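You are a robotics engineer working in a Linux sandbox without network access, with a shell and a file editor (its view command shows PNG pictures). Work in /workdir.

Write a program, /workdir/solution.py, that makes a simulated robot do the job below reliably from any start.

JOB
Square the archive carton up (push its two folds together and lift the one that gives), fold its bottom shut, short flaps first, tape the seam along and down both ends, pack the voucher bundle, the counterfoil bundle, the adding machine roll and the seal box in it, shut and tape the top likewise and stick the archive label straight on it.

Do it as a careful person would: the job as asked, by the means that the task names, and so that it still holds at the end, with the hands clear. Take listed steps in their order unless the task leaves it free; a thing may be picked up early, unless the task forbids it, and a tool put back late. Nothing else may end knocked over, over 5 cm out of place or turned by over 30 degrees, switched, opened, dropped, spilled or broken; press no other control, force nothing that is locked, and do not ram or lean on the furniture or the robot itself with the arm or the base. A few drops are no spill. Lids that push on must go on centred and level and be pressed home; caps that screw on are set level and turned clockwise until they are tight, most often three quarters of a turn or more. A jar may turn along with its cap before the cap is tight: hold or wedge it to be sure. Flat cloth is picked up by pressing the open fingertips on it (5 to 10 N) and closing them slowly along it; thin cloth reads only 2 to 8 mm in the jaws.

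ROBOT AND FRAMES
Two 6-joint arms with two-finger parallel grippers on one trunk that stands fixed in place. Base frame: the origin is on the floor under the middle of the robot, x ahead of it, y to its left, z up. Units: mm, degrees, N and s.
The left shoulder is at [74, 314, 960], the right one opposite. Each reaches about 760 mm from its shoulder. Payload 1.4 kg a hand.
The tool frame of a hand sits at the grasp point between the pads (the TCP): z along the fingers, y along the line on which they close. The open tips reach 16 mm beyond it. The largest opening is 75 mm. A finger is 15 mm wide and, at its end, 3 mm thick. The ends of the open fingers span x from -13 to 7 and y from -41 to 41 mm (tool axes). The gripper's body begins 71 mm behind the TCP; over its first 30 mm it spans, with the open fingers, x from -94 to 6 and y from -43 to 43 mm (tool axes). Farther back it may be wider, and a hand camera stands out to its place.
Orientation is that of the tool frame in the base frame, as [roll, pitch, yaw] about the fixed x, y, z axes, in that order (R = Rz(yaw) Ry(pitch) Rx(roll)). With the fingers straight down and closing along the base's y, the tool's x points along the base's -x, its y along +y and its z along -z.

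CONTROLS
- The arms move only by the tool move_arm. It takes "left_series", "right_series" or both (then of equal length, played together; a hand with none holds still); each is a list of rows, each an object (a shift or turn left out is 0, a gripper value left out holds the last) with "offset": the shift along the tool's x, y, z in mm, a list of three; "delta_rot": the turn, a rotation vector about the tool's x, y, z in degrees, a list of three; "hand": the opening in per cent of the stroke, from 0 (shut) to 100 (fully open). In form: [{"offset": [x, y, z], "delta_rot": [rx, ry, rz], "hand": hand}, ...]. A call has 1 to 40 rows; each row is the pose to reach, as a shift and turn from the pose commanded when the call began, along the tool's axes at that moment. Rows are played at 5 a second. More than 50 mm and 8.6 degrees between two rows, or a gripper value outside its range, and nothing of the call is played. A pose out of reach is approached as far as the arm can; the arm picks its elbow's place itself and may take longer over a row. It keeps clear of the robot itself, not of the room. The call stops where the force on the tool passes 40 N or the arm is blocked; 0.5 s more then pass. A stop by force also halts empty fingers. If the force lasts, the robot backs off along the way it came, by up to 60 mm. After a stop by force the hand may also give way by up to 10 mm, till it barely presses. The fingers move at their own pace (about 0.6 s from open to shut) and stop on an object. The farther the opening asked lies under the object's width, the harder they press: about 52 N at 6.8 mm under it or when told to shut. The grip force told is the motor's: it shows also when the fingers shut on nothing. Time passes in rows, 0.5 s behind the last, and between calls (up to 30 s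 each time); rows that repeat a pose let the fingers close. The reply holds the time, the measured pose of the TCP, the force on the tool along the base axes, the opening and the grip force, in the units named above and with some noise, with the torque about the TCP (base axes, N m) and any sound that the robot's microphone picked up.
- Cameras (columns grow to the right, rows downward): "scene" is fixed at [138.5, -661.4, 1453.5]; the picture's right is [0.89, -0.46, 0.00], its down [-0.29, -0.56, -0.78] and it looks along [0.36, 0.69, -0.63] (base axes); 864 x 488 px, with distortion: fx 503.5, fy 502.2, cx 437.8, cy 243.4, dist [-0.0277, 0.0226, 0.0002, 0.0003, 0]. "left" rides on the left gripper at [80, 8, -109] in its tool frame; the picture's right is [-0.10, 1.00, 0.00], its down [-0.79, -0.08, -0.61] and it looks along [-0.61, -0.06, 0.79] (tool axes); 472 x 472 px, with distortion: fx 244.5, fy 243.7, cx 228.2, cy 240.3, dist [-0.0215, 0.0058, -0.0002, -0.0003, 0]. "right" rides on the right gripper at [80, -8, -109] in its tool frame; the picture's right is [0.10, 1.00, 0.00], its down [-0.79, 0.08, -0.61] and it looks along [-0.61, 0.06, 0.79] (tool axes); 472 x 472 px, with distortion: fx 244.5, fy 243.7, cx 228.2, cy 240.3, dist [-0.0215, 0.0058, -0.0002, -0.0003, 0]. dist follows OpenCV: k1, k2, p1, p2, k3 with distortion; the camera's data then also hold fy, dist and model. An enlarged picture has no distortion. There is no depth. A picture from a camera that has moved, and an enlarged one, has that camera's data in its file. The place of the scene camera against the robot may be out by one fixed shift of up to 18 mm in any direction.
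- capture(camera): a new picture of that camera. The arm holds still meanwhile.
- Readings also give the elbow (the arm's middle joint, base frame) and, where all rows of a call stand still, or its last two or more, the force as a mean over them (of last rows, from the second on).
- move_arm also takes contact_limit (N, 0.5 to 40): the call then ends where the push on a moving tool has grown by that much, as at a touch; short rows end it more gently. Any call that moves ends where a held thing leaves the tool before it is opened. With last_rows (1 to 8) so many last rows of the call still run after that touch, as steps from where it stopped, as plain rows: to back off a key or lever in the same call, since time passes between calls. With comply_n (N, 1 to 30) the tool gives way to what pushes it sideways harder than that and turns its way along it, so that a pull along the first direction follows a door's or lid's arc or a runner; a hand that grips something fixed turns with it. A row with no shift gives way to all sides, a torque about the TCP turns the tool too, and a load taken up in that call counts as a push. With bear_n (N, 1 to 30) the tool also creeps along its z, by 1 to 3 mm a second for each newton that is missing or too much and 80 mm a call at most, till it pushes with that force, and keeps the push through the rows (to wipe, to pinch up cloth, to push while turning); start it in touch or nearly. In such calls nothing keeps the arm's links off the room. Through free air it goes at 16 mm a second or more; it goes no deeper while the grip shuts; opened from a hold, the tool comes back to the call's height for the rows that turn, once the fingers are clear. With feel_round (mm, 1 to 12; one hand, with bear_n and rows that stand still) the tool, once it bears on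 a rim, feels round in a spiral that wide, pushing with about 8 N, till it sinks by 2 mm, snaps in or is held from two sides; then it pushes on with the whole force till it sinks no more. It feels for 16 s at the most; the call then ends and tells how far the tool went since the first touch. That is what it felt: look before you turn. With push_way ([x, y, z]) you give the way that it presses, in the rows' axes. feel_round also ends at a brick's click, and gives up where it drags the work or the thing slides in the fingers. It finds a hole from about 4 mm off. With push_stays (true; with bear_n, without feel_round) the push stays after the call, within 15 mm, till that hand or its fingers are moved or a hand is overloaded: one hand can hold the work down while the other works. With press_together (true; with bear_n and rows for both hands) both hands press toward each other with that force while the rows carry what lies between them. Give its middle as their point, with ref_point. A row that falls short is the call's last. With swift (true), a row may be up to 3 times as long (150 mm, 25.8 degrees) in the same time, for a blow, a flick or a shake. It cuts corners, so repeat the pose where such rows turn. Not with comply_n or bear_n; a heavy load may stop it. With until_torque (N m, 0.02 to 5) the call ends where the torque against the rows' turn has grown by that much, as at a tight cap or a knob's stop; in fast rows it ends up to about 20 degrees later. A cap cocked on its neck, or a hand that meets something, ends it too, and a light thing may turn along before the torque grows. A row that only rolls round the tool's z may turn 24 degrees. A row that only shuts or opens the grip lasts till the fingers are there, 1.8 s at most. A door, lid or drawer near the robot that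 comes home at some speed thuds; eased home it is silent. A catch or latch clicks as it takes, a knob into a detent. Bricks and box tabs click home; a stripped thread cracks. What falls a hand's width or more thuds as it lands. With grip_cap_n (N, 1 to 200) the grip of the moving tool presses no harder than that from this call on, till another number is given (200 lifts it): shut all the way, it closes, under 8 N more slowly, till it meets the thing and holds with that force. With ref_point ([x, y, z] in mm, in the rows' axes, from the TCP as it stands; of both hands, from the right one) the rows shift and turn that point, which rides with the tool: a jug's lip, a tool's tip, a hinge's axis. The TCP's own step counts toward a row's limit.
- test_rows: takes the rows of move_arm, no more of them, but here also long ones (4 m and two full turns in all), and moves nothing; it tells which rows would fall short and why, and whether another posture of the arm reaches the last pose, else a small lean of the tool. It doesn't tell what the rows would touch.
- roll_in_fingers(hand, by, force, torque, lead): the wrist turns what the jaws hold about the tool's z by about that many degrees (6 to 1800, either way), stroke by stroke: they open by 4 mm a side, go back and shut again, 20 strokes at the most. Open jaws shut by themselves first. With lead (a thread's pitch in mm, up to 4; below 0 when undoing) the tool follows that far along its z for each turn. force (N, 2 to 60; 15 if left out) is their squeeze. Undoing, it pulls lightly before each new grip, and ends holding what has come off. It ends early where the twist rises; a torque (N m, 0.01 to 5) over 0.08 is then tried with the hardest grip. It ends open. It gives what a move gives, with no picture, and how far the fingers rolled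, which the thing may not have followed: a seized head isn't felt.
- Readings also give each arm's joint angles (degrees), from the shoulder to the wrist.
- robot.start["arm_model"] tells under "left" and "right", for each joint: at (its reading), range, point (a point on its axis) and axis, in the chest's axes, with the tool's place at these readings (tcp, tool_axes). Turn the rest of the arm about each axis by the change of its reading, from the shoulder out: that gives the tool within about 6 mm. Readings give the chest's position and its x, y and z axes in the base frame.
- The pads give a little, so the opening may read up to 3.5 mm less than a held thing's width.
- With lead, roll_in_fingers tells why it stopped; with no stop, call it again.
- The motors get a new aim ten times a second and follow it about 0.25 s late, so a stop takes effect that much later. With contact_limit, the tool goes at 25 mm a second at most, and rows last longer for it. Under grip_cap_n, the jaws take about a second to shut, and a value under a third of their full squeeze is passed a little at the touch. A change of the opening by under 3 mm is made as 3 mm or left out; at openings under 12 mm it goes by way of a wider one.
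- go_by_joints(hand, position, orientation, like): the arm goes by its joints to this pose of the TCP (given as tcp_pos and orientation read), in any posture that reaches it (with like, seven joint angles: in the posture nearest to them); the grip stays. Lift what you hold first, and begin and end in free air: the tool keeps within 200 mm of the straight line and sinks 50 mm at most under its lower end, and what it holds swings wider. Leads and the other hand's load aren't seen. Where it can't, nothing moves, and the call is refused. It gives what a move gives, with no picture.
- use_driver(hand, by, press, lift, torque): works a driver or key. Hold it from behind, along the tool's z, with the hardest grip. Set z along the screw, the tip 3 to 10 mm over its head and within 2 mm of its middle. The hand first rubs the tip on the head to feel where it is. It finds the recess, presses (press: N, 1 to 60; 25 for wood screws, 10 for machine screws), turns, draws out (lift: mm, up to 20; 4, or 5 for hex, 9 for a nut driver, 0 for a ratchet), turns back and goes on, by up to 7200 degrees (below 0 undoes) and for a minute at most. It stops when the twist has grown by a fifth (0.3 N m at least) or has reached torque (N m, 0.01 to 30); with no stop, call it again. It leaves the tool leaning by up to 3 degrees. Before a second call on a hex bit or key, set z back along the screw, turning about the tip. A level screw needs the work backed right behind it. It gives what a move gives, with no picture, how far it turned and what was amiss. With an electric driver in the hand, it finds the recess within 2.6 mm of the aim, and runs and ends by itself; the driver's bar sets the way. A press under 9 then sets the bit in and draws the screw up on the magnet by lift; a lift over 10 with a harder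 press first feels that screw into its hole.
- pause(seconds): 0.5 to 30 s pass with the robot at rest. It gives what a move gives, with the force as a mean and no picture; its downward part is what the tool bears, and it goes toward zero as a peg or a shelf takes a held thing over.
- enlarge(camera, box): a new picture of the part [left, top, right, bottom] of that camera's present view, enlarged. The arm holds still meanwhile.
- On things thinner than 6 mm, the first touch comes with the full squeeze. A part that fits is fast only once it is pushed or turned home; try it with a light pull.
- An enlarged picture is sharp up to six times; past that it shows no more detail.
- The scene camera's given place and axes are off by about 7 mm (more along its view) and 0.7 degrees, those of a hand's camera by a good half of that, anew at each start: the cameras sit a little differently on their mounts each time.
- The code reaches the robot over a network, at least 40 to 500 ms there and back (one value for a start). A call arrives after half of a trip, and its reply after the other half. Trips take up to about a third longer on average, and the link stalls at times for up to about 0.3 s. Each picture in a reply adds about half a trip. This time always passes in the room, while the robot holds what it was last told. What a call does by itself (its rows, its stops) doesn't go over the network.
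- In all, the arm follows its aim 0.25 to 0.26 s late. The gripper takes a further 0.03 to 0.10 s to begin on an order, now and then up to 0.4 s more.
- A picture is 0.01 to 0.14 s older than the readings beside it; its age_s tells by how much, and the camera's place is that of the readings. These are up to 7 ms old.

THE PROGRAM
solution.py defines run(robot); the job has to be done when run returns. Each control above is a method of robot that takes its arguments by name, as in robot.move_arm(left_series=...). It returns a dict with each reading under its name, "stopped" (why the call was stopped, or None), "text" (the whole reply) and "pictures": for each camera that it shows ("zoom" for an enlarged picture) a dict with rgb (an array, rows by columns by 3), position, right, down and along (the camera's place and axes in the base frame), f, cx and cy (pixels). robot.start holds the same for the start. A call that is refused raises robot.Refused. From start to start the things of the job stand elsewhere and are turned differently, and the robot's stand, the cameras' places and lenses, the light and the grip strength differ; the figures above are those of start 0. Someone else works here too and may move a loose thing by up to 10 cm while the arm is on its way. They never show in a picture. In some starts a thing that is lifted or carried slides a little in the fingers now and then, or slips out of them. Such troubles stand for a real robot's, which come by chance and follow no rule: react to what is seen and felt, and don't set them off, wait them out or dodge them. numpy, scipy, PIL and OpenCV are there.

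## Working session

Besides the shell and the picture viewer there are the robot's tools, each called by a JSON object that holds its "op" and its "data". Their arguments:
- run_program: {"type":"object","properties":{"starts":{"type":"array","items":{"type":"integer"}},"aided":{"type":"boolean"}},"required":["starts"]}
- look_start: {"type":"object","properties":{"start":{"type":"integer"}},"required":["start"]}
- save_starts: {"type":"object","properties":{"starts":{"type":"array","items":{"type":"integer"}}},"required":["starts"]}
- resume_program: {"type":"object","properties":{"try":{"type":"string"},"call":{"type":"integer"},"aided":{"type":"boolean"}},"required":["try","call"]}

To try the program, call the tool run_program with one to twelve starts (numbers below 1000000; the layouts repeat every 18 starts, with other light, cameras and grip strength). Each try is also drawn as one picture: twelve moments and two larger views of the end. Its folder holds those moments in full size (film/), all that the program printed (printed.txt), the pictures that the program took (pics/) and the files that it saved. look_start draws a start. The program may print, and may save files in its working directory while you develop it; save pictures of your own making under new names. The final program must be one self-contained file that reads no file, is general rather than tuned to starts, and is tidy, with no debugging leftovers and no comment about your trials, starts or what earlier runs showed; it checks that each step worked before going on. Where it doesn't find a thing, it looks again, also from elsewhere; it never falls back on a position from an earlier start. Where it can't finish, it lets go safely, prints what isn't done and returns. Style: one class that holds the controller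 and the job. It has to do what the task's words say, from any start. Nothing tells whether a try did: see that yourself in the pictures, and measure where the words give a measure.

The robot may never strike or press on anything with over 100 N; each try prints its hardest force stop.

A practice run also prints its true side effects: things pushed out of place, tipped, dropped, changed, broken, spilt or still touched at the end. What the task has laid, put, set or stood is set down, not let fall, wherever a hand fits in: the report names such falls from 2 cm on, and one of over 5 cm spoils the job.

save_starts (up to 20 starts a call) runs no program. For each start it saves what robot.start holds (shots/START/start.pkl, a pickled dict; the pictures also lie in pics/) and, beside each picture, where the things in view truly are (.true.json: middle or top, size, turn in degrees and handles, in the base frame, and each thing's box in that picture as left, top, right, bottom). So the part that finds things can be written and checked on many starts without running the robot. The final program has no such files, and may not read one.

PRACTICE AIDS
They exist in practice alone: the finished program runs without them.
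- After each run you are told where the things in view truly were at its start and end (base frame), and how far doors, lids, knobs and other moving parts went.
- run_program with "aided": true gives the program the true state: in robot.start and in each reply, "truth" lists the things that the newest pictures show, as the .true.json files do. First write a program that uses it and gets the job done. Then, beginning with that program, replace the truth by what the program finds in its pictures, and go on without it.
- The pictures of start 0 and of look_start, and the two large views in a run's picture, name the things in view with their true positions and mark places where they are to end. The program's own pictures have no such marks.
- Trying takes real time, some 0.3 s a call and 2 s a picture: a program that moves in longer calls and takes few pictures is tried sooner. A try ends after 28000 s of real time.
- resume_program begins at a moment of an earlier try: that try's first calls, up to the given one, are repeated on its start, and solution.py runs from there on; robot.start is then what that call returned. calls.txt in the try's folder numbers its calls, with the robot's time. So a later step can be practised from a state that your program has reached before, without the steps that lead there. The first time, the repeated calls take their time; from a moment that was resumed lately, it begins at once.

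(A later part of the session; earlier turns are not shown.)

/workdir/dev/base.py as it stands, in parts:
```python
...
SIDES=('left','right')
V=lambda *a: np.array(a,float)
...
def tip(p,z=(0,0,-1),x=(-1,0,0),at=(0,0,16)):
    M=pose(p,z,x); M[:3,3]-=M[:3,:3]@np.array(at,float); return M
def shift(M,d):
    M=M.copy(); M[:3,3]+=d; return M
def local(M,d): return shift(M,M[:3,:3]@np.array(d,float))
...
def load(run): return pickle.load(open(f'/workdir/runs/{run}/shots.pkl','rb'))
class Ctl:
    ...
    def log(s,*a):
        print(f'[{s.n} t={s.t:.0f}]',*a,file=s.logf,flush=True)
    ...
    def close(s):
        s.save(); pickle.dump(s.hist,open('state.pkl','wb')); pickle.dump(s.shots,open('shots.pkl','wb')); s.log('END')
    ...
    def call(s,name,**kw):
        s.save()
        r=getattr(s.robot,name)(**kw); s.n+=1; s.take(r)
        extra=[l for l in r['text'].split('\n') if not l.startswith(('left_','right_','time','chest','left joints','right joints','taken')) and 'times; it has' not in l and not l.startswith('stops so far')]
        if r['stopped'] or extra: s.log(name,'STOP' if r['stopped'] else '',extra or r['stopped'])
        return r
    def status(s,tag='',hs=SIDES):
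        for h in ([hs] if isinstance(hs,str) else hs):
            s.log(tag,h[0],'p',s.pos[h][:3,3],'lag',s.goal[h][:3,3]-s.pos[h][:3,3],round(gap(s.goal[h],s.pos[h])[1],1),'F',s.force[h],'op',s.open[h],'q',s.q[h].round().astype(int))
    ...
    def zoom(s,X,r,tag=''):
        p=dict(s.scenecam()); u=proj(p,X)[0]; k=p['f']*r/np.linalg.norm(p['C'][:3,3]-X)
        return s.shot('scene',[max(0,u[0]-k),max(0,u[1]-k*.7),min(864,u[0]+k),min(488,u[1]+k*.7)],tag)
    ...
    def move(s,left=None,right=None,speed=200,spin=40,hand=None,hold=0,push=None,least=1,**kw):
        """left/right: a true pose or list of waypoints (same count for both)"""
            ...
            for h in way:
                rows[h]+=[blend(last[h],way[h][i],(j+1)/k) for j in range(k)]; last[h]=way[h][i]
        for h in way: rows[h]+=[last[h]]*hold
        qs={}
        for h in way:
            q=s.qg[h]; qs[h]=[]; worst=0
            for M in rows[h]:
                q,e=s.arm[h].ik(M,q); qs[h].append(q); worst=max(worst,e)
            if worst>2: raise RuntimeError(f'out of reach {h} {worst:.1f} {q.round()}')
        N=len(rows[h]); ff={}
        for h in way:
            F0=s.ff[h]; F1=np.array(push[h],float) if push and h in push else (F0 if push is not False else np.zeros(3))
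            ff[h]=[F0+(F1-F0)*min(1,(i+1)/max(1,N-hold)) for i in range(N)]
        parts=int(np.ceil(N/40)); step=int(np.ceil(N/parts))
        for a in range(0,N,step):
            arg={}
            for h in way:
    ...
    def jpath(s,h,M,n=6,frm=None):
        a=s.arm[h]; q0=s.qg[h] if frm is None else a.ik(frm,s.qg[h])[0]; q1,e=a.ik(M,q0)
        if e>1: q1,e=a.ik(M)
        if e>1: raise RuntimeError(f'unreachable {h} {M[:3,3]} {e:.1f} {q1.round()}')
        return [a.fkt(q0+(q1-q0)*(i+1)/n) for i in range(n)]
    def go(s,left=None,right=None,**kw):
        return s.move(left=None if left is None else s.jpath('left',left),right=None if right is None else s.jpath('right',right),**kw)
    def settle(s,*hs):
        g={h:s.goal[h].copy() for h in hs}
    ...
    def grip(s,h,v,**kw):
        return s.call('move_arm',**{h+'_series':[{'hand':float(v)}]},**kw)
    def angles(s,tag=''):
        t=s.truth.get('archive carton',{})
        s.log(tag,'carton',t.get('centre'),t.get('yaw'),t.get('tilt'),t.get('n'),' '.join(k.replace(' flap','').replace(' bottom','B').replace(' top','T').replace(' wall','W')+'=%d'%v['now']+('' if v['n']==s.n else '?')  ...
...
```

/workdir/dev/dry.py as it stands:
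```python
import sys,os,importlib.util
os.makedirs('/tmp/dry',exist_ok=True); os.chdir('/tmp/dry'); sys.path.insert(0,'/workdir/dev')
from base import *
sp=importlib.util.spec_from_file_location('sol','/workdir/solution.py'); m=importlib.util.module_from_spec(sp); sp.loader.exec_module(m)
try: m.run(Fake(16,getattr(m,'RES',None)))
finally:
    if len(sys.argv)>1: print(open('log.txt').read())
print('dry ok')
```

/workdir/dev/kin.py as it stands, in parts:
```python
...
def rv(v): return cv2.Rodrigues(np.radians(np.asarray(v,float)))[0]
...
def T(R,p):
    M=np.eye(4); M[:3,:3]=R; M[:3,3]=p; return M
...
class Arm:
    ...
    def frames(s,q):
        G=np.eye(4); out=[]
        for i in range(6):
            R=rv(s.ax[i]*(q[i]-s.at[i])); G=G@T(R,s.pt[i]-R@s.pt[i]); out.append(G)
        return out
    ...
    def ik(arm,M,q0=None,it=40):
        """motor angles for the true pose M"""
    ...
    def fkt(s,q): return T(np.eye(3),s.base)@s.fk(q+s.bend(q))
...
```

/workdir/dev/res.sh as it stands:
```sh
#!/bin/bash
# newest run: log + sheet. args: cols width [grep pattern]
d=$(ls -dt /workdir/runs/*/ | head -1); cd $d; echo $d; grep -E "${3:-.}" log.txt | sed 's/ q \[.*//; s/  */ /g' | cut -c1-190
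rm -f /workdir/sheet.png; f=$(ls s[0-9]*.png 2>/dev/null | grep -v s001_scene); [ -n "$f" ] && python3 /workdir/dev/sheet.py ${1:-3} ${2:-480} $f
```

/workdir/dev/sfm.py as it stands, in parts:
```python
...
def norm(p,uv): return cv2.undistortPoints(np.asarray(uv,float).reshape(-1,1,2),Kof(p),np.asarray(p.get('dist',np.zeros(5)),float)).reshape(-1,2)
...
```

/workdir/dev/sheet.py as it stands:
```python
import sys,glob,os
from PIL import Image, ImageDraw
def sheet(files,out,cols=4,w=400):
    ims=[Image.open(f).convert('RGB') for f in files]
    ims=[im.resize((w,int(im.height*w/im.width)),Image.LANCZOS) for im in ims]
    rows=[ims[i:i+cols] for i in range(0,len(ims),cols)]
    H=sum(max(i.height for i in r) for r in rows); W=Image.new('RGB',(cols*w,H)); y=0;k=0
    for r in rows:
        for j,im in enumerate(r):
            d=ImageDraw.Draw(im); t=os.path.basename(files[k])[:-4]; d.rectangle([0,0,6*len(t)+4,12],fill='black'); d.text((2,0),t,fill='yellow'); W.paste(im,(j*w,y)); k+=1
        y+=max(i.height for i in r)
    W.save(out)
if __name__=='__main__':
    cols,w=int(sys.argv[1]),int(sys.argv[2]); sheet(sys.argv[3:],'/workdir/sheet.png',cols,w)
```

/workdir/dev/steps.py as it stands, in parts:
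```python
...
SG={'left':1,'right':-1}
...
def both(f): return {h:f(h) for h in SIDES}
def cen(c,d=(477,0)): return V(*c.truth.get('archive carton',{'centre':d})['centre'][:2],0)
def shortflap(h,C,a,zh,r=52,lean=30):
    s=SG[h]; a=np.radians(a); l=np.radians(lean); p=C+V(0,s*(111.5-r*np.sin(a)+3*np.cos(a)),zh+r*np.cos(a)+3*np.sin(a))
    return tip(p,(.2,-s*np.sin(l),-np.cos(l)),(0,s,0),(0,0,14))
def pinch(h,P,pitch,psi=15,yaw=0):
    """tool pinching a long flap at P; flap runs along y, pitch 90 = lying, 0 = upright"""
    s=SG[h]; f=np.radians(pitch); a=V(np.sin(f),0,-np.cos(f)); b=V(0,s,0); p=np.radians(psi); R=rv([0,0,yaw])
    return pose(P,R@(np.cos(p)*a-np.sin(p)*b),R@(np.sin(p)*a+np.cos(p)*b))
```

View /workdir/sheet.png

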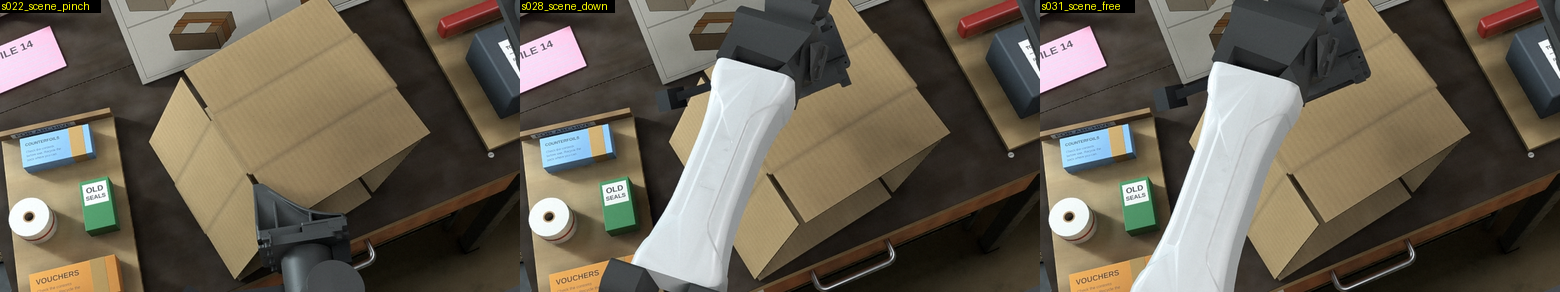

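```bash
cd /workdir; python3 - <<'E'
import pickle,numpy as np
np.set_printoptions(suppress=True,precision=1,linewidth=150)
s=pickle.load(open('shots/16/start.pkl','rb'))
print(s['arm_model']['left'])
print([k for k in s])
print(s['text'][:1500])
E
cat dev/vis.py
```

```text
{'at': [-39.15, 3.93, 0.0, 101.01, 74.57, 90.5, -39.22], 'range': [[-148.0, 173.0], [-88.0, 118.0], [0.0, 0.0], [2.0, 175.0], [-88.0, 88.0], [2.0, 178.0], [-118.0, 118.0]], 'point': [[60.0, 300.0, -40.9], [75.5, 312.6, 0.0], [75.5, 312.6, 0.0], [89.5, 324.0, 263.4], [285.1, 483.2, 258.2], [316.2, 508.6, 184.6], [285.6, 484.1, 148.9]], 'axis': [[0.0, 0.0, -1.0], [-0.6313, 0.7755, 0.0], [0.0, 0.0, 0.0], [-0.6313, 0.7755, 0.0], [-0.6313, 0.7755, 0.0], [0.7755, 0.6313, 0.0086], [-0.0012, -0.0122, 0.9999]], 'slides': [False, False, False, False, False, False, False], 'tcp': [241.8, 485.7, 17.9], 'tool_axes': [[-1.0, 0.0012, -0.0012], [0.0012, 0.9999, 0.0122], [0.0012, 0.0122, -0.9999]]}
['stopped', 'text', 'time', 'left_tcp_pos', 'left_orientation', 'left_wrist_force', 'left_wrist_torque', 'left_opening', 'left_finger_force', 'left_joint angles', 'left_elbow', 'right_tcp_pos', 'right_orientation', 'right_wrist_force', 'right_wrist_torque', 'right_opening', 'right_finger_force', 'right_joint angles', 'right_elbow', 'chest position', 'chest axes', 'pictures', 'arm_model']
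time: 0.0
left_tcp_pos: [241.8, 485.8, 978.1]
left_orientation: [179.3, 0.1, 179.9]
left_wrist_force: [0.5, 0.2, -0.4]
left_wrist_torque: [0.03, 0.01, 0.01]
left_opening: 75.1
left_finger_force: 0.1
left_joint angles: [-39.1, 3.9, 0.0, 101.0, 74.6, 90.5, -39.2]
left_elbow: [89.9, 324.1, 1222.9]
right_tcp_pos: [279.0, -437.3, 976.3]
right_orientation: [-179.3, 0.1, 179.9]
right_wrist_force: [-0.6, 0.9, 0.4]
right_wrist_torque: [0.02, 0.03, -0.02]
right_opening: 75.1
right_finger_force: 0.2
right_joint angles: [-27.3, 5.0, 0.0, 100.2, 74.4, 90.6, -27.1]
right_elbow: [98.1, -320.0, 1223.2]
chest position: [0.1, 0.1, 960.0]
chest axes: [[1.0, 0.0, 0.0], [0.0, 1.0, 0.0], [0.0, 0.0, 1.0]]
import numpy as np, cv2
from kin import *
from scipy.ndimage import map_coordinates
def unit(v):
    v=np.asarray(v,float); return v/np.linalg.norm(v)
def camT(p):
    R=np.c_[p['right'],p['down'],p['along']]; u,_,vt=np.linalg.svd(R); return T(u@vt,p['position'])
def proj(p,X):
    C=p['C']; Y=(np.asarray(X,float).reshape(-1,3)-C[:3,3])@C[:3,:3]; z=np.maximum(Y[:,2],1e-3); x=np.clip(Y[:,0]/z,-3,3); y=np.clip(Y[:,1]/z,-3,3)
    k1,k2,p1,p2,_=p.get('dist',np.zeros(5)); r=x*x+y*y; g=1+k1*r+k2*r*r
    return np.c_[p['cx']+p['f']*(x*g+2*p1*x*y+p2*(r+2*x*x)),p['cy']+p.get('fy',p['f'])*(y*g+p1*(r+2*y*y)+2*p2*x*y)]
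def rays(p,uv):
    K=np.array([[p['f'],0,p['cx']],[0,p.get('fy',p['f']),p['cy']],[0,0,1.]])
    n=cv2.undistortPoints(np.asarray(uv,float).reshape(-1,1,2),K,np.asarray(p.get('dist',np.zeros(5)),float)).reshape(-1,2)
    d=np.c_[n,np.ones(len(n))]@p['C'][:3,:3].T; return d/np.linalg.norm(d,axis=1)[:,None]
def onz(p,uv,z):
    d=rays(p,uv); o=p['C'][:3,3]; return o+d*((z-o[2])/d[:,2])[:,None]
def tri(obs):
    A=np.zeros((3,3)); b=np.zeros(3)
    for p,uv in obs:
        d=rays(p,uv)[0]; P=np.eye(3)-np.outer(d,d); A+=P; b+=P@p['C'][:3,3]
    X=np.linalg.solve(A,b); return X,[np.linalg.norm(proj(p,X)[0]-uv).round(1) for p,uv in obs]
def ortho(p,O,U,V,res=1.):
    """picture of the plane patch O + a U + b V"""
    nu,nv=int(np.linalg.norm(U)/res),int(np.linalg.norm(V)/res)
    a,b=np.meshgrid(np.arange(nu)*res,np.arange(nv)*res)
    X=np.asarray(O,float)+a[...,None]*unit(U)+b[...,None]*unit(V); uv=proj(p,X).reshape(nv,nu,2).astype(np.float32)
    return cv2.remap(p['rgb'],uv[...,0],uv[...,1],cv2.INTER_CUBIC)
def draw(p,polys,k=2,closed=True,col=(255,0,255)):
    im=cv2.resize(p['rgb'],None,fx=k,fy=k,interpolation=cv2.INTER_CUBIC)
    for P_ in polys:
        P_=np.asarray(P_,float).reshape(-1,3)
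        X=np.concatenate([np.linspace(P_[i],P_[(i+1)%len(P_)],30) for i in range(len(P_))]); ok=((X-p['C'][:3,3])@p['C'][:3,2])>20
        for u in proj(p,X)[ok]:
            if abs(u).max()<2000: cv2.circle(im,(int(round(u[0]*k+(k-1)/2)),int(round(u[1]*k+(k-1)/2))),1 if len(P_)>1 else 3,col,-1)
    return im
def show(ims,cols=2,out='/workdir/sheet.png',w=None):
    if w: ims=[cv2.resize(i,(w,int(i.shape[0]*w/i.shape[1])),interpolation=cv2.INTER_AREA) for i in ims]
    H=max(i.shape[0] for i in ims); W=max(i.shape[1] for i in ims)
    ims=[np.pad(i,((0,H-i.shape[0]),(0,W-i.shape[1]),(0,0))) for i in ims]
    while len(ims)%cols: ims.append(ims[0]*0)
    cv2.imwrite(out,np.vstack([np.hstack(ims[i:i+cols]) for i in range(0,len(ims),cols)])[:,:,::-1])
def fit_edges(views,model,x,sig,ranges=(8,4,2.5),step=6):
    """model(x): array n,2,3 of segments with the bright side on the left seen from above"""
    x=np.array(x,float); x0=x.copy(); S0=model(x); ts=[(i,t) for i,s in enumerate(S0) for t in np.linspace(.1,.9,max(2,int(np.linalg.norm(s[1]-s[0])/step)))]
    I=np.array([a for a,_ in ts]); t=np.array([b for _,b in ts])[:,None]
    def pts(x,dt=0): S=model(x); return S[I,0]*(1-t-dt)+S[I,1]*(t+dt)
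    for rg in ranges:
        obs=[]
        for p in views:
            g=cv2.GaussianBlur(p['rgb'].astype(np.float32).mean(2),(0,0),.7); u=proj(p,pts(x)); d=proj(p,pts(x,.01))-u; d/=np.linalg.norm(d,axis=1)[:,None]+1e-9; n=np.c_[d[:,1],-d[:,0]]
            ok=(u[:,0]>10)&(u[:,0]<g.shape[1]-10)&(u[:,1]>10)&(u[:,1]<(g.shape[0]-10 if p['cam']=='scene' else 210))
            k=np.arange(-rg,rg+.01,.25); q=u[:,None]+n[:,None]*k[None,:,None]
            pr=map_coordinates(g,[q[...,1],q[...,0]],order=1); gr=np.gradient(pr,axis=1)*4; gr=cv2.GaussianBlur(gr,(9,1),2); b=gr.argmax(1); ok&=(gr.max(1)>10)&(b>0)&(b<len(k)-1)
            obs.append((ok,u+n*k[b][:,None],n))
        def res(x):
            X=pts(x); return np.concatenate([((proj(p,X)-e)*n).sum(1)[ok] for p,(ok,e,n) in zip(views,obs)])
        for it in range(4):
            r=res(x); w=1/(1+(r/(rg/4))**2); J=np.array([(res(x+1e-3*e)-r)/1e-3 for e in np.eye(len(x))]).T
            x=x-np.linalg.solve((J*w[:,None]).T@J+np.diag(1/np.array(sig)**2),J.T@(w*r)+(x-x0)/np.array(sig)**2)
    return x,len(r),np.median(abs(r))
def grid(p,M,u,v,w,ur,vr,res=.4,step=20):
    """ortho picture in frame M: axes u, v (indices), third coordinate w; with a labelled grid"""
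    k=3-u-v; O=np.zeros(3); O[u]=ur[0]; O[v]=vr[0]; O[k]=w
    im=ortho(p,M[:3,:3]@O+M[:3,3],M[:3,u]*(ur[1]-ur[0]),M[:3,v]*(vr[1]-vr[0]),res)
    im=(255*(im/255.)**.7).astype(np.uint8); ov=im.copy()
    su,sv=np.sign(ur[1]-ur[0]),np.sign(vr[1]-vr[0])
    for a in range(-1000,1300,step):
        x=int((a-ur[0])*su/res); y=int((a-vr[0])*sv/res)
        cv2.line(ov,(x,0),(x,9999),(0,255,255),1); cv2.line(ov,(0,y),(9999,y),(0,255,255),1)
    im=cv2.addWeighted(im,.75,ov,.25,0)
    for a in range(-1000,1300,step):
        x=int((a-ur[0])*su/res); y=int((a-vr[0])*sv/res)
        cv2.putText(im,str(a),(x+2,11),0,.38,(255,255,0),1); cv2.putText(im,str(a),(0,y-2),0,.38,(255,255,0),1)
    return im
```

```bash
cd /workdir; cat >> dev/kin.py <<'E'
FINGER=np.array([[2,0,11,4],[0,0,-2,7],[-2,0,-18,9],[-20,0,-16,7],[-4,0,-38,11],[-26,0,-38,11],[-46,0,-38,9],[-70,0,-54,11]],float)
PALM=np.array([[x,y,-77,17] for x in (-77,-43,-9) for y in (-28,0,28)]+[[-44,0,z,30] for z in (-110,-140,-170)]+[[84,0,-120,22],[35,0,-112,12]],float)
def balls(a,q,opening=0):
    G=a.frames(q+a.off); F=G[-1]@a.M; P=lambda i:G[i][:3,:3]@a.pt[i]+G[i][:3,3]
    B=np.vstack([FINGER+np.outer(s*(opening/2+FINGER[:,3]*.6),[0,1,0,0]) for s in (1,-1)]+[PALM]+([a.load] if len(a.load) else []))
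    B[:,:3]=B[:,:3]@F[:3,:3].T+F[:3,3]
    B=np.vstack([B,[[*P(4),40],[*(P(4)-40*G[4][:3,:3]@a.ax[4]),38],[*P(3),42]],np.c_[np.linspace(P(2),P(3),6)[:-1],[40]*5],np.c_[np.linspace(P(1),P(2),5)[1:-1],[42]*3]])
    B[:,:3]+=a.base; return B
Arm.balls=balls; Arm.load=()
def room(B,box):
    M,half=box; d=np.abs((B[:,:3]-M[:3,3])@M[:3,:3])-half
    return np.linalg.norm(np.maximum(d,0),axis=1)+np.minimum(d.max(1),0)-B[:,3]
E
python3 - <<'E'
import re
s=open('/workdir/dev/base.py').read()
s=s.replace('''    def go(s,left=None,right=None,**kw):
        return s.move(left=None if left is None else s.jpath('left',left),right=None if right is None else s.jpath('right',right),**kw)
''','''    def box(s,name,c,size,yaw=0): s.__dict__.setdefault('boxes',{})[name]=(T(rv([0,0,yaw]),V(*c)),V(*size)/2)
    def clear(s,h,q,op,other=None,first=0):
        B=s.arm[h].balls(q,op)[first:]; d={k:room(B,b).min() for k,b in getattr(s,'boxes',{}).items()}
        if other is not None: d['arm']=(np.linalg.norm(B[:,None,:3]-other[None,:,:3],axis=2)-B[:,3:]-other[:,3]).min()
        k=min(d,key=d.get,default=None); return (d[k],k) if k else (999,'')
    def solve(s,h,M):
        a=s.arm[h]
        for q0 in (s.qg[h],None,[0,40,90,0,90,90],[0,40,90,0,90,-90]):
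            q,e=a.ik(M,q0)
            if e<1: return q
        raise RuntimeError(f'unreachable {h} {M[:3,3]} {e:.1f} {q.round()}')
    def route(s,h,q1,op,other,want=18):
        a=s.arm[h]; q0=s.qg[h]; rng=np.random.default_rng(0); c0,c1=s.clear(h,q0,op,other)[0],s.clear(h,q1,op,other)[0]
        P0,P1=a.fkt(q0),a.fkt(q1)
        def ok(way):
            for u,v in zip(way,way[1:]):
                n=int(np.abs(v-u).max()/3)+2
                for q in np.linspace(u,v,n)[1:]:
                    need=min(want,c0-1+np.abs(q-q0).max()*.5,c1-1+np.abs(q-q1).max()*.5)
                    if s.clear(h,q,op,other)[0]<need: return False
            return True
        def cands():
            yield []
            for d in (40,80,130,190):
                ups=[a.ik(shift(P,(-d*.2,0,d)),q)[0] for P,q in ((P0,q0),(P1,q1))]; backs=[a.ik(local(P,(0,0,-d*.6)),q)[0] for P,q in ((P0,q0),(P1,q1))]
                yield ups[:1]; yield ups[1:]; yield ups; yield [backs[0],ups[1]]; yield [ups[0],backs[1]]; yield backs
            for i in range(300):
                yield [np.clip(q+rng.normal(0,1,6)*[15,25,25,25,20,15]*rng.uniform(.3,1.5),a.rng[:,0]+3,a.rng[:,1]-3) for q in (q0,q1)]
        for via in cands():
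            if ok([q0,*via,q1]): return [q0,*via,q1]
        raise RuntimeError(f'no route {h} {c0:.0f} {c1:.0f} {s.clear(h,q0,op,other)} {s.clear(h,q1,op,other)}')
    def go(s,left=None,right=None,**kw):
        way={}; end={h:s.qg[h] if M is None else s.solve(h,M) for h,M in zip(SIDES,(left,right))}
        for h,o,M in (('left','right',left),('right','left',right)):
            if M is None: continue
            other=np.vstack([s.arm[o].balls(q,s.open[o]) for q in ((s.qg[o],) if left is None or right is None else (end[o],))])
            R=np.array(s.route(h,end[h],max(s.open[h],kw.get('hand',{}).get(h,0)*.75),other))
            L=np.r_[0,np.cumsum(np.abs(np.diff(R,axis=0)).max(1)+1e-6)]
            way[h]=[s.arm[h].fkt(V(*[np.interp(t,L,r) for r in R.T])) for t in np.linspace(0,L[-1],13)[1:]]
        return s.move(**way,**kw)
''')
s=s.replace('''            if worst>2: raise''','''            cl=min(s.clear(h,q,s.open[h],first=16) for q in qs[h])
            if cl[0]<6: s.log('NEAR',h,cl[1],round(cl[0]))
            if worst>2: raise''')
open('/workdir/dev/base.py','w').write(s)
E
cat >> dev/steps.py <<'E'
def room16(c):
    c.box('table',(725,0,700),(800,2000,100)); c.box('deck',(0,0,790),(300,1000,200)); c.box('feeder',(439,-400,799),(120,118,76))
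    c.box('gun',(550,-490,790),(120,340,60)); c.box('leaflet',(690,0,850),(100,400,200))
    c.box('goods',(495,275,775),(240,150,50),-9)
E
cat > solution.py <<'E'
import sys
sys.path.insert(0,'/workdir/dev')
from steps import *
RES=('021_start16',17)
def run(robot):
    c=Ctl(robot,RES); room16(c)
    try:
        C=cen(c); h='left'; c.box('carton',C+V(0,0,828),(243,230,156))
        P=C+V(-43-60,25,903+12)
        c.go(left=local(pinch(h,P,76),(0,0,-60)),right=tip((380,-300,980),(.3,0,-1)),hand={h:60})
        del c.boxes['carton']
        c.move(left=pinch(h,P,76),speed=100); c.grip(h,0); c.status('pinched',h); c.angles()
        c.zoom(V(440,0,880),260,'pinch')
        for p,f in (((385,10,960),62),((420,0,995),45),((470,-10,1003),28),((490,-10,1000),20),((490,-10,980),20)):
            c.move(left=pinch(h,V(*p),f),speed=80,spin=30); c.status(f,h); c.angles()
        c.zoom(V(440,0,880),260,'down')
        c.grip(h,40); c.angles()
        c.move(left=local(c.goal[h],(0,0,-60))); c.angles()
        c.zoom(V(440,0,880),260,'free')
    finally: c.close()
E
time python3 dev/dry.py v | cut -c1-170 | grep -v "carton None"
```

```text
[20 t=7] pinched l p [374.  26. 915.] lag [ 0. -0.  0.] 0.0 F [0 0 0] op 0.0 q [ 65  22 144 -60 139 -73]
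[20 t=7]  carton [477.0, 1.0, 752.0] -91.0 0 17 backB=0? backT=0? backW=89? frontB=0? frontT=0? leftB=0? leftT=0? leftW=91? rightB=0?
[22 t=9] 62 l p [385.  10. 960.] lag [ 0. -0.  0.] 0.0 F [0 0 0] op 0.0 q [ 62   9 129 -15 130 -60]
[22 t=9]  carton [477.0, 1.0, 752.0] -91.0 0 17 backB=0? backT=0? backW=89? frontB=0? frontT=0? leftB=0? leftT=0? leftW=91? rightB=0?
[23 t=11] 45 l p [420.    0.  994.9] lag [ 0. -0.  0.] 0.0 F [0 0 0] op 0.0 q [ 54  12 103  20 115 -54]
[23 t=11]  carton [477.0, 1.0, 752.0] -91.0 0 17 backB=0? backT=0? backW=89? frontB=0? frontT=0? leftB=0? leftT=0? leftW=91? rightB=0?
[24 t=12] 28 l p [ 470.   -10.  1002.9] lag [ 0. -0.  0.] 0.0 F [0 0 0] op 0.0 q [ 45  30  67  49  99 -53]
[24 t=12]  carton [477.0, 1.0, 752.0] -91.0 0 17 backB=0? backT=0? backW=89? frontB=0? frontT=0? leftB=0? leftT=0? leftW=91? rightB=0?
[25 t=13] 20 l p [490.  -10.  999.9] lag [ 0. -0.  0.] 0.0 F [0 0 0] op 0.0 q [ 42  42  44  65  93 -54]
[25 t=13]  carton [477.0, 1.0, 752.0] -91.0 0 17 backB=0? backT=0? backW=89? frontB=0? frontT=0? leftB=0? leftT=0? leftW=91? rightB=0?
[26 t=15] 20 l p [490. -10. 980.] lag [ 0. -0.  0.] 0.0 F [0 0 0] op 0.0 q [ 42  40  52  59  93 -54]
[26 t=15]  carton [477.0, 1.0, 752.0] -91.0 0 17 backB=0? backT=0? backW=89? frontB=0? frontT=0? leftB=0? leftT=0? leftW=91? rightB=0?
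[28 t=16]  carton [477.0, 1.0, 752.0] -91.0 0 17 backB=0? backT=0? backW=89? frontB=0? frontT=0? leftB=0? leftT=0? leftW=91? rightB=0?
[29 t=17]  carton [477.0, 1.0, 752.0] -91.0 0 17 backB=0? backT=0? backW=89? frontB=0? frontT=0? leftB=0? leftT=0? leftW=91? rightB=0?
[30 t=17] END

dry ok
real	0m1.154s
user	0m1.252s
sys	0m0.050s
```

{"op": "resume_program", "data": {"try": "021_start16", "call": 17, "aided": true}}

```text
start 16: the program ran to its end; ended at 61 s after 13 calls; force stops 0; side effects: archive carton back bottom is still touched; picture: runs/029_start16/film.png
truly, at the start (base frame, mm): archive carton middle [480.0, -10.0, 752.0], turned -90.0 degrees; voucher bundle middle [394.0, 282.0, 776.0], turned -99.0 degrees; archive carton inside top [440.0, -10.0, 828.0], turned -90.0 degrees; counterfoil bundle middle [590.0, 251.0, 774.0], turned -99.0 degrees; adding machine roll middle [499.0, 310.0, 781.0], turned -99.0 degrees; seal box middle [485.0, 223.0, 777.0], turned -99.0 degrees; archive label middle [413.0, -400.0, 837.0], turned -90.0 degrees; label feeder middle [439.0, -400.0, 799.0], turned -90.0 degrees; tape board middle [495.0, -470.0, 764.0], turned -90.0 degrees; red tape gun middle [559.0, -472.0, 791.0], turned -90.0 degrees; archive carton right bottom flap middle [400.0, -195.0, 754.0], turned to -0.0 degrees (shut 90.0, open 0.0); archive carton back bottom flap middle [396.0, -160.0, 761.0], turned to 0.0 degrees (shut 90.0, open 0.0); goods board middle [495.0, 266.0, 764.0], turned -99.0 degrees; archive carton back wall middle [480.0, -160.0, 761.0], turned to 178.0 degrees (shut 90.0, open 0.0)
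truly, at the end (base frame, mm): archive carton middle [439.0, 7.0, 832.0], turned -93.0 degrees; voucher bundle middle [394.0, 282.0, 776.0], turned -99.0 degrees; counterfoil bundle middle [590.0, 251.0, 774.0], turned -99.0 degrees; adding machine roll middle [499.0, 310.0, 781.0], turned -99.0 degrees; seal box middle [485.0, 223.0, 777.0], turned -99.0 degrees; archive label middle [413.0, -400.0, 837.0], turned -90.0 degrees; archive carton back bottom flap middle [478.0, -38.0, 998.0], turned to -1.5 degrees (shut 90.0, open 0.0); archive carton back wall middle [538.0, -42.0, 939.0], turned to 106.8 degrees (shut 90.0, open 0.0); archive carton left bottom flap middle [437.0, 97.0, 941.0], turned to -0.0 degrees (shut 90.0, open 0.0); archive carton front bottom flap middle [378.0, 10.0, 890.0], turned to 0.5 degrees (shut 90.0, open 0.0); archive carton right bottom flap middle [424.0, -126.0, 940.0], turned to -0.0 degrees (shut 90.0, open 0.0); archive carton left wall middle [495.0, 94.0, 886.0], turned to 73.2 degrees (shut 90.0, open 0.0); archive carton right wall middle [482.0, -129.0, 886.0], turned to 73.2 degrees (shut 90.0, open 0.0); archive carton back top flap middle [599.0, -45.0, 882.0], turned to -0.0 degrees (shut 90.0, open 0.0); archive carton left top flap middle [553.0, 91.0, 832.0], turned to -0.3 degrees (shut 90.0, open 0.0); label feeder middle [439.0, -400.0, 799.0], turned -90.0 degrees
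truly, parts that move: archive carton right bottom flap turns from 90 (shut) to 0 (open) degrees: -0 at the start, -0 to -0 on the way, -0 at the end; archive carton back bottom flap turns from 90 (shut) to 0 (open) degrees: 0 at the start, -10.7 to 0 on the way, -1.5 at the end; archive carton back wall turns from 90 (shut) to 0 (open) degrees: 178 at the start, 88.6 to 178 on the way, 106.8 at the end; archive carton right wall turns from 90 (shut) to 0 (open) degrees: 91 at the start, 70.7 to 91.4 on the way, 73.2 at the end; archive carton right top flap turns from 90 (shut) to 0 (open) degrees: -0 at the start, -0 to -0 on the way, -0 at the end; archive carton back top flap turns from 90 (shut) to 0 (open) degrees: -0 at the start, -0 to -0 on the way, -0 at the end; archive carton left bottom flap turns from 90 (shut) to 0 (open) degrees: -0 at the start, -0 to -0 on the way, -0 at the end; archive carton left wall turns from 90 (shut) to 0 (open) degrees: 91 at the start, 70.7 to 91.4 on the way, 73.2 at the end
```

```bash
cd /workdir; dev/res.sh 3 520
```

```text
/workdir/runs/029_start16/
[20 t=49] pinched l p [373.8 25.1 921.3] lag [ 0.2 0.9 -6.3] 1.0 F [0. 0.3 1.5] op 2.7
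[20 t=49] carton [478.0, 2.0, 752.0] -90.0 0 20 backB=-10 backT=0 backW=88 frontB=0 frontT=0? leftB=0 leftT=0 leftW=91 rightB=0 rightT=0? rightW=91
[22 t=51] 62 l p [387.3 9.9 965.7] lag [-2.3 0.1 -5.7] 1.6 F [ 0.9 0.5 -0.6] op 2.7
[22 t=51] carton [449.0, 0.0, 775.0] -89.0 14 22 backB=-10 backT=0 backW=94 frontB=0 frontT=0? leftB=0 leftT=0 leftW=85 rightB=0 rightT=0? rightW=85
[23 t=53] 45 l p [ 425.3 0.1 1005.8] lag [ -5.3 -0.1 -10.9] 2.5 F [-1.8 1.4 0.1] op 2.7
[23 t=53] carton [432.0, 1.0, 808.0] -90.0 30 23 backB=-10 backT=0 backW=99 frontB=0 frontT=0? leftB=0 leftT=0 leftW=80 rightB=0 rightT=0? rightW=80
[24 t=55] 28 l p [ 482.9 -13.7 1020. ] lag [-12.9 3.7 -17.1] 5.0 F [-2.5 1.1 0.3] op 2.7
[24 t=55] carton [444.0, 3.0, 830.0] -91.0 45 24 backB=-10 backT=0 backW=105 frontB=0 frontT=0? leftB=0 leftT=0? leftW=74 rightB=0 rightT=0? rightW=74
[25 t=56] 20 l p [ 507.8 -14. 1023.5] lag [-17.8 4. -23.6] 7.0 F [-2. 2.1 -0.5] op 2.7
[25 t=56] carton [450.0, 5.0, 839.0] -91.0 50 25 backB=-10 backT=0 backW=106 frontB=0 frontT=0? leftB=0 leftT=0? leftW=73 rightB=0 rightT=0? rightW=73
[26 t=57] 20 l p [ 514.1 -17. 1021.2] lag [-24.1 7. -41.2] 10.0 F [ 2.2 -1.7 6.9] op 2.7
[26 t=57] carton [454.0, 7.0, 844.0] -92.0 54 26 backB=-4 backT=0 backW=109 frontB=0 frontT=0? leftB=0 leftT=0? leftW=70 rightB=0 rightT=0? rightW=70
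[28 t=59] carton [443.0, 7.0, 832.0] -93.0 43 28 backB=0 backT=0 backW=108 frontB=0 frontT=0? leftB=0 leftT=0 leftW=71 rightB=0 rightT=0? rightW=71
[29 t=60] carton [439.0, 7.0, 832.0] -93.0 43 29 backB=-1 backT=0 backW=106 frontB=0 frontT=0? leftB=0 leftT=0 leftW=73 rightB=0 rightT=0? rightW=73
[30 t=60] END
```

View /workdir/sheet.png

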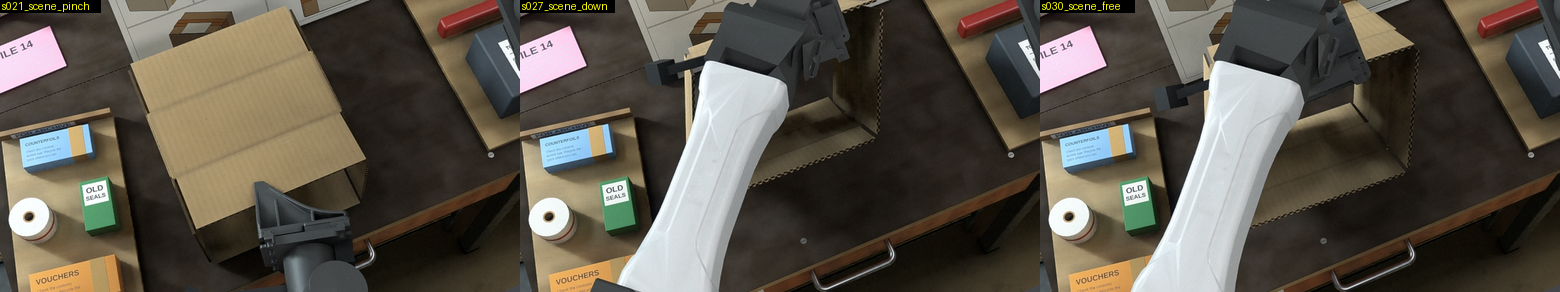

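```bash
cd /workdir
cat > solution.py <<'E'
import sys
sys.path.insert(0,'/workdir/dev')
from steps import *
RES=('029_start16',18)
def run(robot):
    c=Ctl(robot,RES)
    try:
        C=cen(c); h='left'; c.boxes.pop('carton',0)
        P=C+V(-43-62,55,903+5)
        c.move(left=local(pinch(h,P,82),(0,0,-50)),speed=100)
        c.move(left=pinch(h,P,82),speed=100); c.grip(h,0); c.status('pinched',h); c.angles()
        H=lambda t:750+228*np.sin(np.radians(t))+151*np.cos(np.radians(t))
        for x,t in ((372,12),(380,30),(400,50),(420,70)):
            c.move(left=pinch(h,V(x,25,H(t)+22),90-t),speed=80,spin=30); c.status(t,h); c.angles()
        c.move(left=pinch(h,V(420,25,H(72)-2),18),speed=30); c.status('down',h); c.angles()
        c.grip(h,30); c.angles()
        c.move(left=[pinch(h,V(340+151*np.sin(np.radians(t))-228*np.cos(np.radians(t)),25,H(t)),18) for t in (78,84,90)],speed=40); c.status('flat',h); c.angles()
        c.zoom(V(440,0,880),260,'down')
        c.move(left=[shift(c.goal[h],(-8,5,25)),pinch(h,V(440,80,1050),35)]); c.angles()
        c.zoom(V(440,0,880),260,'free')
    finally: c.close()
E
python3 dev/dry.py v | cut -c1-170 | grep -v " carton \["
```

```text
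[21 t=4] pinched l p [372.  56. 908.] lag [ 0. -0.  0.] 0.0 F [0 0 0] op 0.0 q [ 63  29 152 -84 138 -82]
[22 t=5] 12 l p [372.   25.  967.1] lag [ 0. -0.  0.] 0.0 F [0 0 0] op 0.0 q [ 65  12 143 -51 140 -76]
[23 t=7] 30 l p [ 380.    25.  1016.7] lag [ 0. -0.  0.] 0.0 F [0 0 0] op 0.0 q [ 61  -1 123   2 128 -59]
[24 t=9] 50 l p [ 400.    25.  1043.7] lag [ 0. -0.  0.] 0.0 F [0 0 0] op 0.0 q [ 52   6  95  36 111 -52]
[25 t=10] 70 l p [ 420.    25.  1037.8] lag [ 0. -0.  0.] 0.0 F [0 0 0] op 0.0 q [ 44  22  68  62  94 -51]
[26 t=12] down l p [ 419.9   25.1 1011.4] lag [ 0.  -0.1  0. ] 0.0 F [0 0 0] op 0.0 q [ 44  22  73  58  93 -51]
[28 t=16] flat l p [491.   25.1 978. ] lag [ 0.  -0.1  0. ] 0.0 F [0 0 0] op 22.5 q [ 38  36  60  58  90 -57]
[31 t=18] END

dry ok
```

{"op": "resume_program", "data": {"try": "029_start16", "call": 18, "aided": true}}

```text
start 16: the program ran to its end; ended at 67 s after 13 calls; force stops 0; side effects: none; picture: runs/030_start16/film.png
truly, at the start (base frame, mm): archive carton middle [480.0, -10.0, 752.0], turned -90.0 degrees; voucher bundle middle [394.0, 282.0, 776.0], turned -99.0 degrees; archive carton inside top [440.0, -10.0, 828.0], turned -90.0 degrees; counterfoil bundle middle [590.0, 251.0, 774.0], turned -99.0 degrees; adding machine roll middle [499.0, 310.0, 781.0], turned -99.0 degrees; seal box middle [485.0, 223.0, 777.0], turned -99.0 degrees; archive label middle [413.0, -400.0, 837.0], turned -90.0 degrees; label feeder middle [439.0, -400.0, 799.0], turned -90.0 degrees; tape board middle [495.0, -470.0, 764.0], turned -90.0 degrees; red tape gun middle [559.0, -472.0, 791.0], turned -90.0 degrees; archive carton right bottom flap middle [400.0, -195.0, 754.0], turned to -0.0 degrees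 (shut 90.0, open 0.0); archive carton back bottom flap middle [396.0, -160.0, 761.0], turned to 0.0 degrees (shut 90.0, open 0.0); goods board middle [495.0, 266.0, 764.0], turned -99.0 degrees; archive carton back wall middle [480.0, -160.0, 761.0], turned to 178.0 degrees (shut 90.0, open 0.0)
truly, at the end (base frame, mm): archive carton middle [342.0, -20.0, 871.0], turned -87.0 degrees; voucher bundle middle [394.0, 282.0, 776.0], turned -99.0 degrees; archive carton inside top [419.0, -16.0, 911.0], turned -87.0 degrees; counterfoil bundle middle [590.0, 251.0, 774.0], turned -99.0 degrees; adding machine roll middle [499.0, 310.0, 781.0], turned -99.0 degrees; seal box middle [485.0, 223.0, 777.0], turned -99.0 degrees; archive label middle [413.0, -400.0, 837.0], turned -90.0 degrees; archive carton left bottom flap middle [413.0, 90.0, 951.0], turned to -0.0 degrees (shut 90.0, open 0.0); archive carton back bottom flap middle [495.0, -24.0, 955.0], turned to 1.5 degrees (shut 90.0, open 0.0); archive carton front bottom flap middle [342.0, -20.0, 955.0], turned to 0.1 degrees (shut 90.0, open 0.0); archive carton left wall middle [413.0, 90.0, 871.0], turned to 84.9 degrees (shut 90.0, open 0.0); archive carton right bottom flap middle [425.0, -134.0, 951.0], turned to -0.0 degrees (shut 90.0, open 0.0); archive carton right wall middle [425.0, -134.0, 871.0], turned to 84.9 degrees (shut 90.0, open 0.0); archive carton back wall middle [496.0, -24.0, 871.0], turned to 95.1 degrees (shut 90.0, open 0.0); label feeder middle [439.0, -400.0, 799.0], turned -90.0 degrees; archive carton left top flap middle [413.0, 90.0, 792.0], turned to -0.0 degrees (shut 90.0, open 0.0)
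truly, parts that move: archive carton right bottom flap turns from 90 (shut) to 0 (open) degrees: -0 at the start, -0 to -0 on the way, -0 at the end; archive carton back bottom flap turns from 90 (shut) to 0 (open) degrees: 0 at the start, -5.2 to 3.3 on the way, 1.5 at the end; archive carton back wall turns from 90 (shut) to 0 (open) degrees: 178 at the start, 89 to 178 on the way, 95.1 at the end; archive carton right wall turns from 90 (shut) to 0 (open) degrees: 91 at the start, 84.9 to 91 on the way, 84.9 at the end; archive carton right top flap turns from 90 (shut) to 0 (open) degrees: -0 at the start, -0 to -0 on the way, -0 at the end; archive carton back top flap turns from 90 (shut) to 0 (open) degrees: -0 at the start, -0 to -0 on the way, -0 at the end; archive carton left bottom flap turns from 90 (shut) to 0 (open) degrees: -0 at the start, -0 to -0 on the way, -0 at the end; archive carton left wall turns from 90 (shut) to 0 (open) degrees: 91 at the start, 84.9 to 91 on the way, 84.9 at the end
```

```bash
cd /workdir; dev/res.sh 2 620
```

```text
/workdir/runs/030_start16/
[21 t=50] pinched l p [372.6 55.4 914.2] lag [-0.6 0.6 -6.2] 1.2 F [-0.4 -0. 1.2] op 2.7
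[21 t=50] carton [477.0, 2.0, 753.0] -90.0 0 21 backB=-5 backT=0 backW=89 frontB=0 frontT=0? leftB=0 leftT=0 leftW=90 rightB=0 rightT=0? rightW=90
[22 t=52] 12 l p [371.8 28.6 958.9] lag [ 0.2 -3.6 8.2] 2.3 F [-0.3 -0.2 -2.7] op 2.7
[22 t=52] carton [442.0, -13.0, 780.0] -90.0 12 22 backB=0 backT=0 backW=92 frontB=0 frontT=0? leftB=0 leftT=0 leftW=88 rightB=0 rightT=0? rightW=88
[23 t=54] 30 l p [ 377.7 26.3 1006.8] lag [ 2.4 -1.3 9.9] 2.0 F [-0.1 0.4 -2.1] op 2.7
[23 t=54] carton [390.0, -17.0, 813.0] -91.0 30 23 backB=0 backT=0 backW=92 frontB=0 frontT=0? leftB=0 leftT=0 leftW=87 rightB=0 rightT=0? rightW=87
[24 t=56] 50 l p [ 397.1 26.2 1037.8] lag [ 2.9 -1.2 5.9] 1.5 F [-1.8 2.4 -2.3] op 2.7
[24 t=56] carton [344.0, -20.0, 850.0] -91.0 50 24 backB=0 backT=0 backW=92 frontB=0 frontT=0? leftB=0 leftT=0 leftW=87 rightB=0 rightT=0? rightW=87
[25 t=57] 70 l p [ 418.5 26.7 1034.7] lag [ 1.5 -1.7 3.1] 0.7 F [-3. 2.3 -3.2] op 2.7
[25 t=57] carton [308.0, -21.0, 874.0] -90.0 69 25 backB=0 backT=0 backW=92 frontB=0 frontT=0? leftB=0 leftT=0 leftW=87 rightB=0 rightT=0? rightW=87
[26 t=59] down l p [ 424.5 23.8 1016.9] lag [-4.5 1.2 -5.4] 1.9 F [ 2.5 -3. 3.4] op 2.7
[26 t=59] carton [310.0, -20.0, 865.0] -90.0 72 26 backB=3 backT=0 backW=94 frontB=0 frontT=0? leftB=0 leftT=0 leftW=85 rightB=0 rightT=0? rightW=85
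[27 t=61] carton [313.0, -20.0, 866.0] -90.0 73 27 backB=1 backT=0 backW=94 frontB=0 frontT=0? leftB=0 leftT=0 leftW=85 rightB=0 rightT=0? rightW=85
[28 t=64] flat l p [493.1 24.2 980.7] lag [-2.1 0.8 -2.7] 0.8 F [-1. 1. -1.] op 22.4
[28 t=64] carton [345.0, -20.0, 871.0] -90.0 89 28 backB=1 backT=0 backW=95 frontB=0 frontT=0? leftB=0 leftT=0 leftW=84 rightB=0 rightT=0? rightW=84
[30 t=66] carton [342.0, -20.0, 871.0] -87.0 90 30 backB=1 backT=0? backW=95 frontB=0 frontT=0? leftB=0 leftT=0 leftW=84 rightB=0 rightT=0? rightW=84
[31 t=66] END
```

View /workdir/sheet.png

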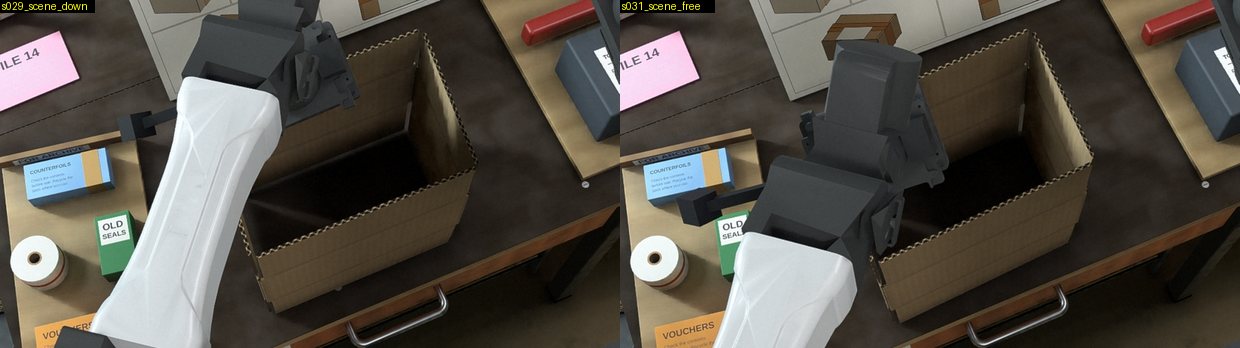

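```bash
cd /workdir
cat > solution.py <<'E'
import sys
sys.path.insert(0,'/workdir/dev')
from steps import *
RES=('030_start16',30)
def run(robot):
    c=Ctl(robot,RES)
    try:
        C=V(419,-22,0); c.box('carton',C+V(0,0,871),(156,230,243))
        c.go(**both(lambda h:shift(shortflap(h,C,0,913),(0,SG[h]*30,0))),hand={'left':0,'right':0})
        del c.boxes['carton']
        last=0
        for a in (20,45,70,90,110,130):
            c.move(**both(lambda h:[shortflap(h,C,x,913) for x in np.linspace(last,a,3)]),speed=60); last=a; c.status(a); c.angles()
        c.zoom(C+V(0,0,900),230,'short'); c.call('pause',seconds=5)
        c.move(**both(lambda h:[shortflap(h,C,x,913) for x in (110,90,70,45,20)]),speed=100); c.angles('free')
        c.move(**both(lambda h:shift(c.goal[h],(0,SG[h]*90,40))))
        c.zoom(C+V(0,0,900),230,'free'); c.angles()
    finally: c.close()
E
python3 dev/dry.py v | cut -c1-170 | grep -v " carton \["
```

```text
[32 t=5] 20 l p [416.3  81.4 974.8] lag [-0. -0.  0.] 0.0 F [0 0 0] op 0.0 q [ 31  10  98  43  72 -61]
[32 t=5] 20 r p [ 416.3 -125.4  974.8] lag [-0.  0. -0.] 0.0 F [0 0 0] op 0.0 q [ 23   9  98  50  69 -62]
[33 t=6] 45 l p [416.3  61.7 963.8] lag [-0. -0.  0.] 0.0 F [0 0 0] op 0.0 q [ 33  12  98  40  74 -58]
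[33 t=6] 45 r p [ 416.3 -105.7  963.8] lag [0. 0. 0.] 0.0 F [0 0 0] op 0.0 q [ 26  11  99  46  70 -60]
[34 t=8] 70 l p [416.3  48.5 945.5] lag [-0. -0.  0.] 0.0 F [0 0 0] op 0.0 q [ 35  14  99  36  74 -57]
[34 t=8] 70 r p [416.3 -92.5 945.5] lag [ 0.  0. -0.] 0.0 F [0 0 0] op 0.0 q [ 28  13 101  42  71 -58]
[35 t=9] 90 l p [416.3  44.4 927.9] lag [-0. -0.  0.] 0.0 F [0 0 0] op 0.0 q [ 35  16 102  32  75 -56]
[35 t=9] 90 r p [416.3 -88.4 927.9] lag [ 0.  0. -0.] 0.0 F [0 0 0] op 0.0 q [ 28  14 104  38  71 -57]
[36 t=11] 110 l p [416.3  46.5 909.9] lag [-0. -0. -0.] 0.0 F [0 0 0] op 0.0 q [ 35  16 105  28  75 -57]
[36 t=11] 110 r p [416.3 -90.5 909.9] lag [0. 0. 0.] 0.0 F [0 0 0] op 0.0 q [ 28  15 107  34  71 -57]
[37 t=12] 130 l p [416.3  54.6 893.8] lag [-0. -0. -0.] 0.0 F [0 0 0] op 0.0 q [ 34  17 108  24  74 -58]
[37 t=12] 130 r p [416.3 -98.6 893.8] lag [0. 0. 0.] 0.0 F [0 0 0] op 0.0 q [ 27  15 110  30  71 -59]
[42 t=16] END

dry ok
```

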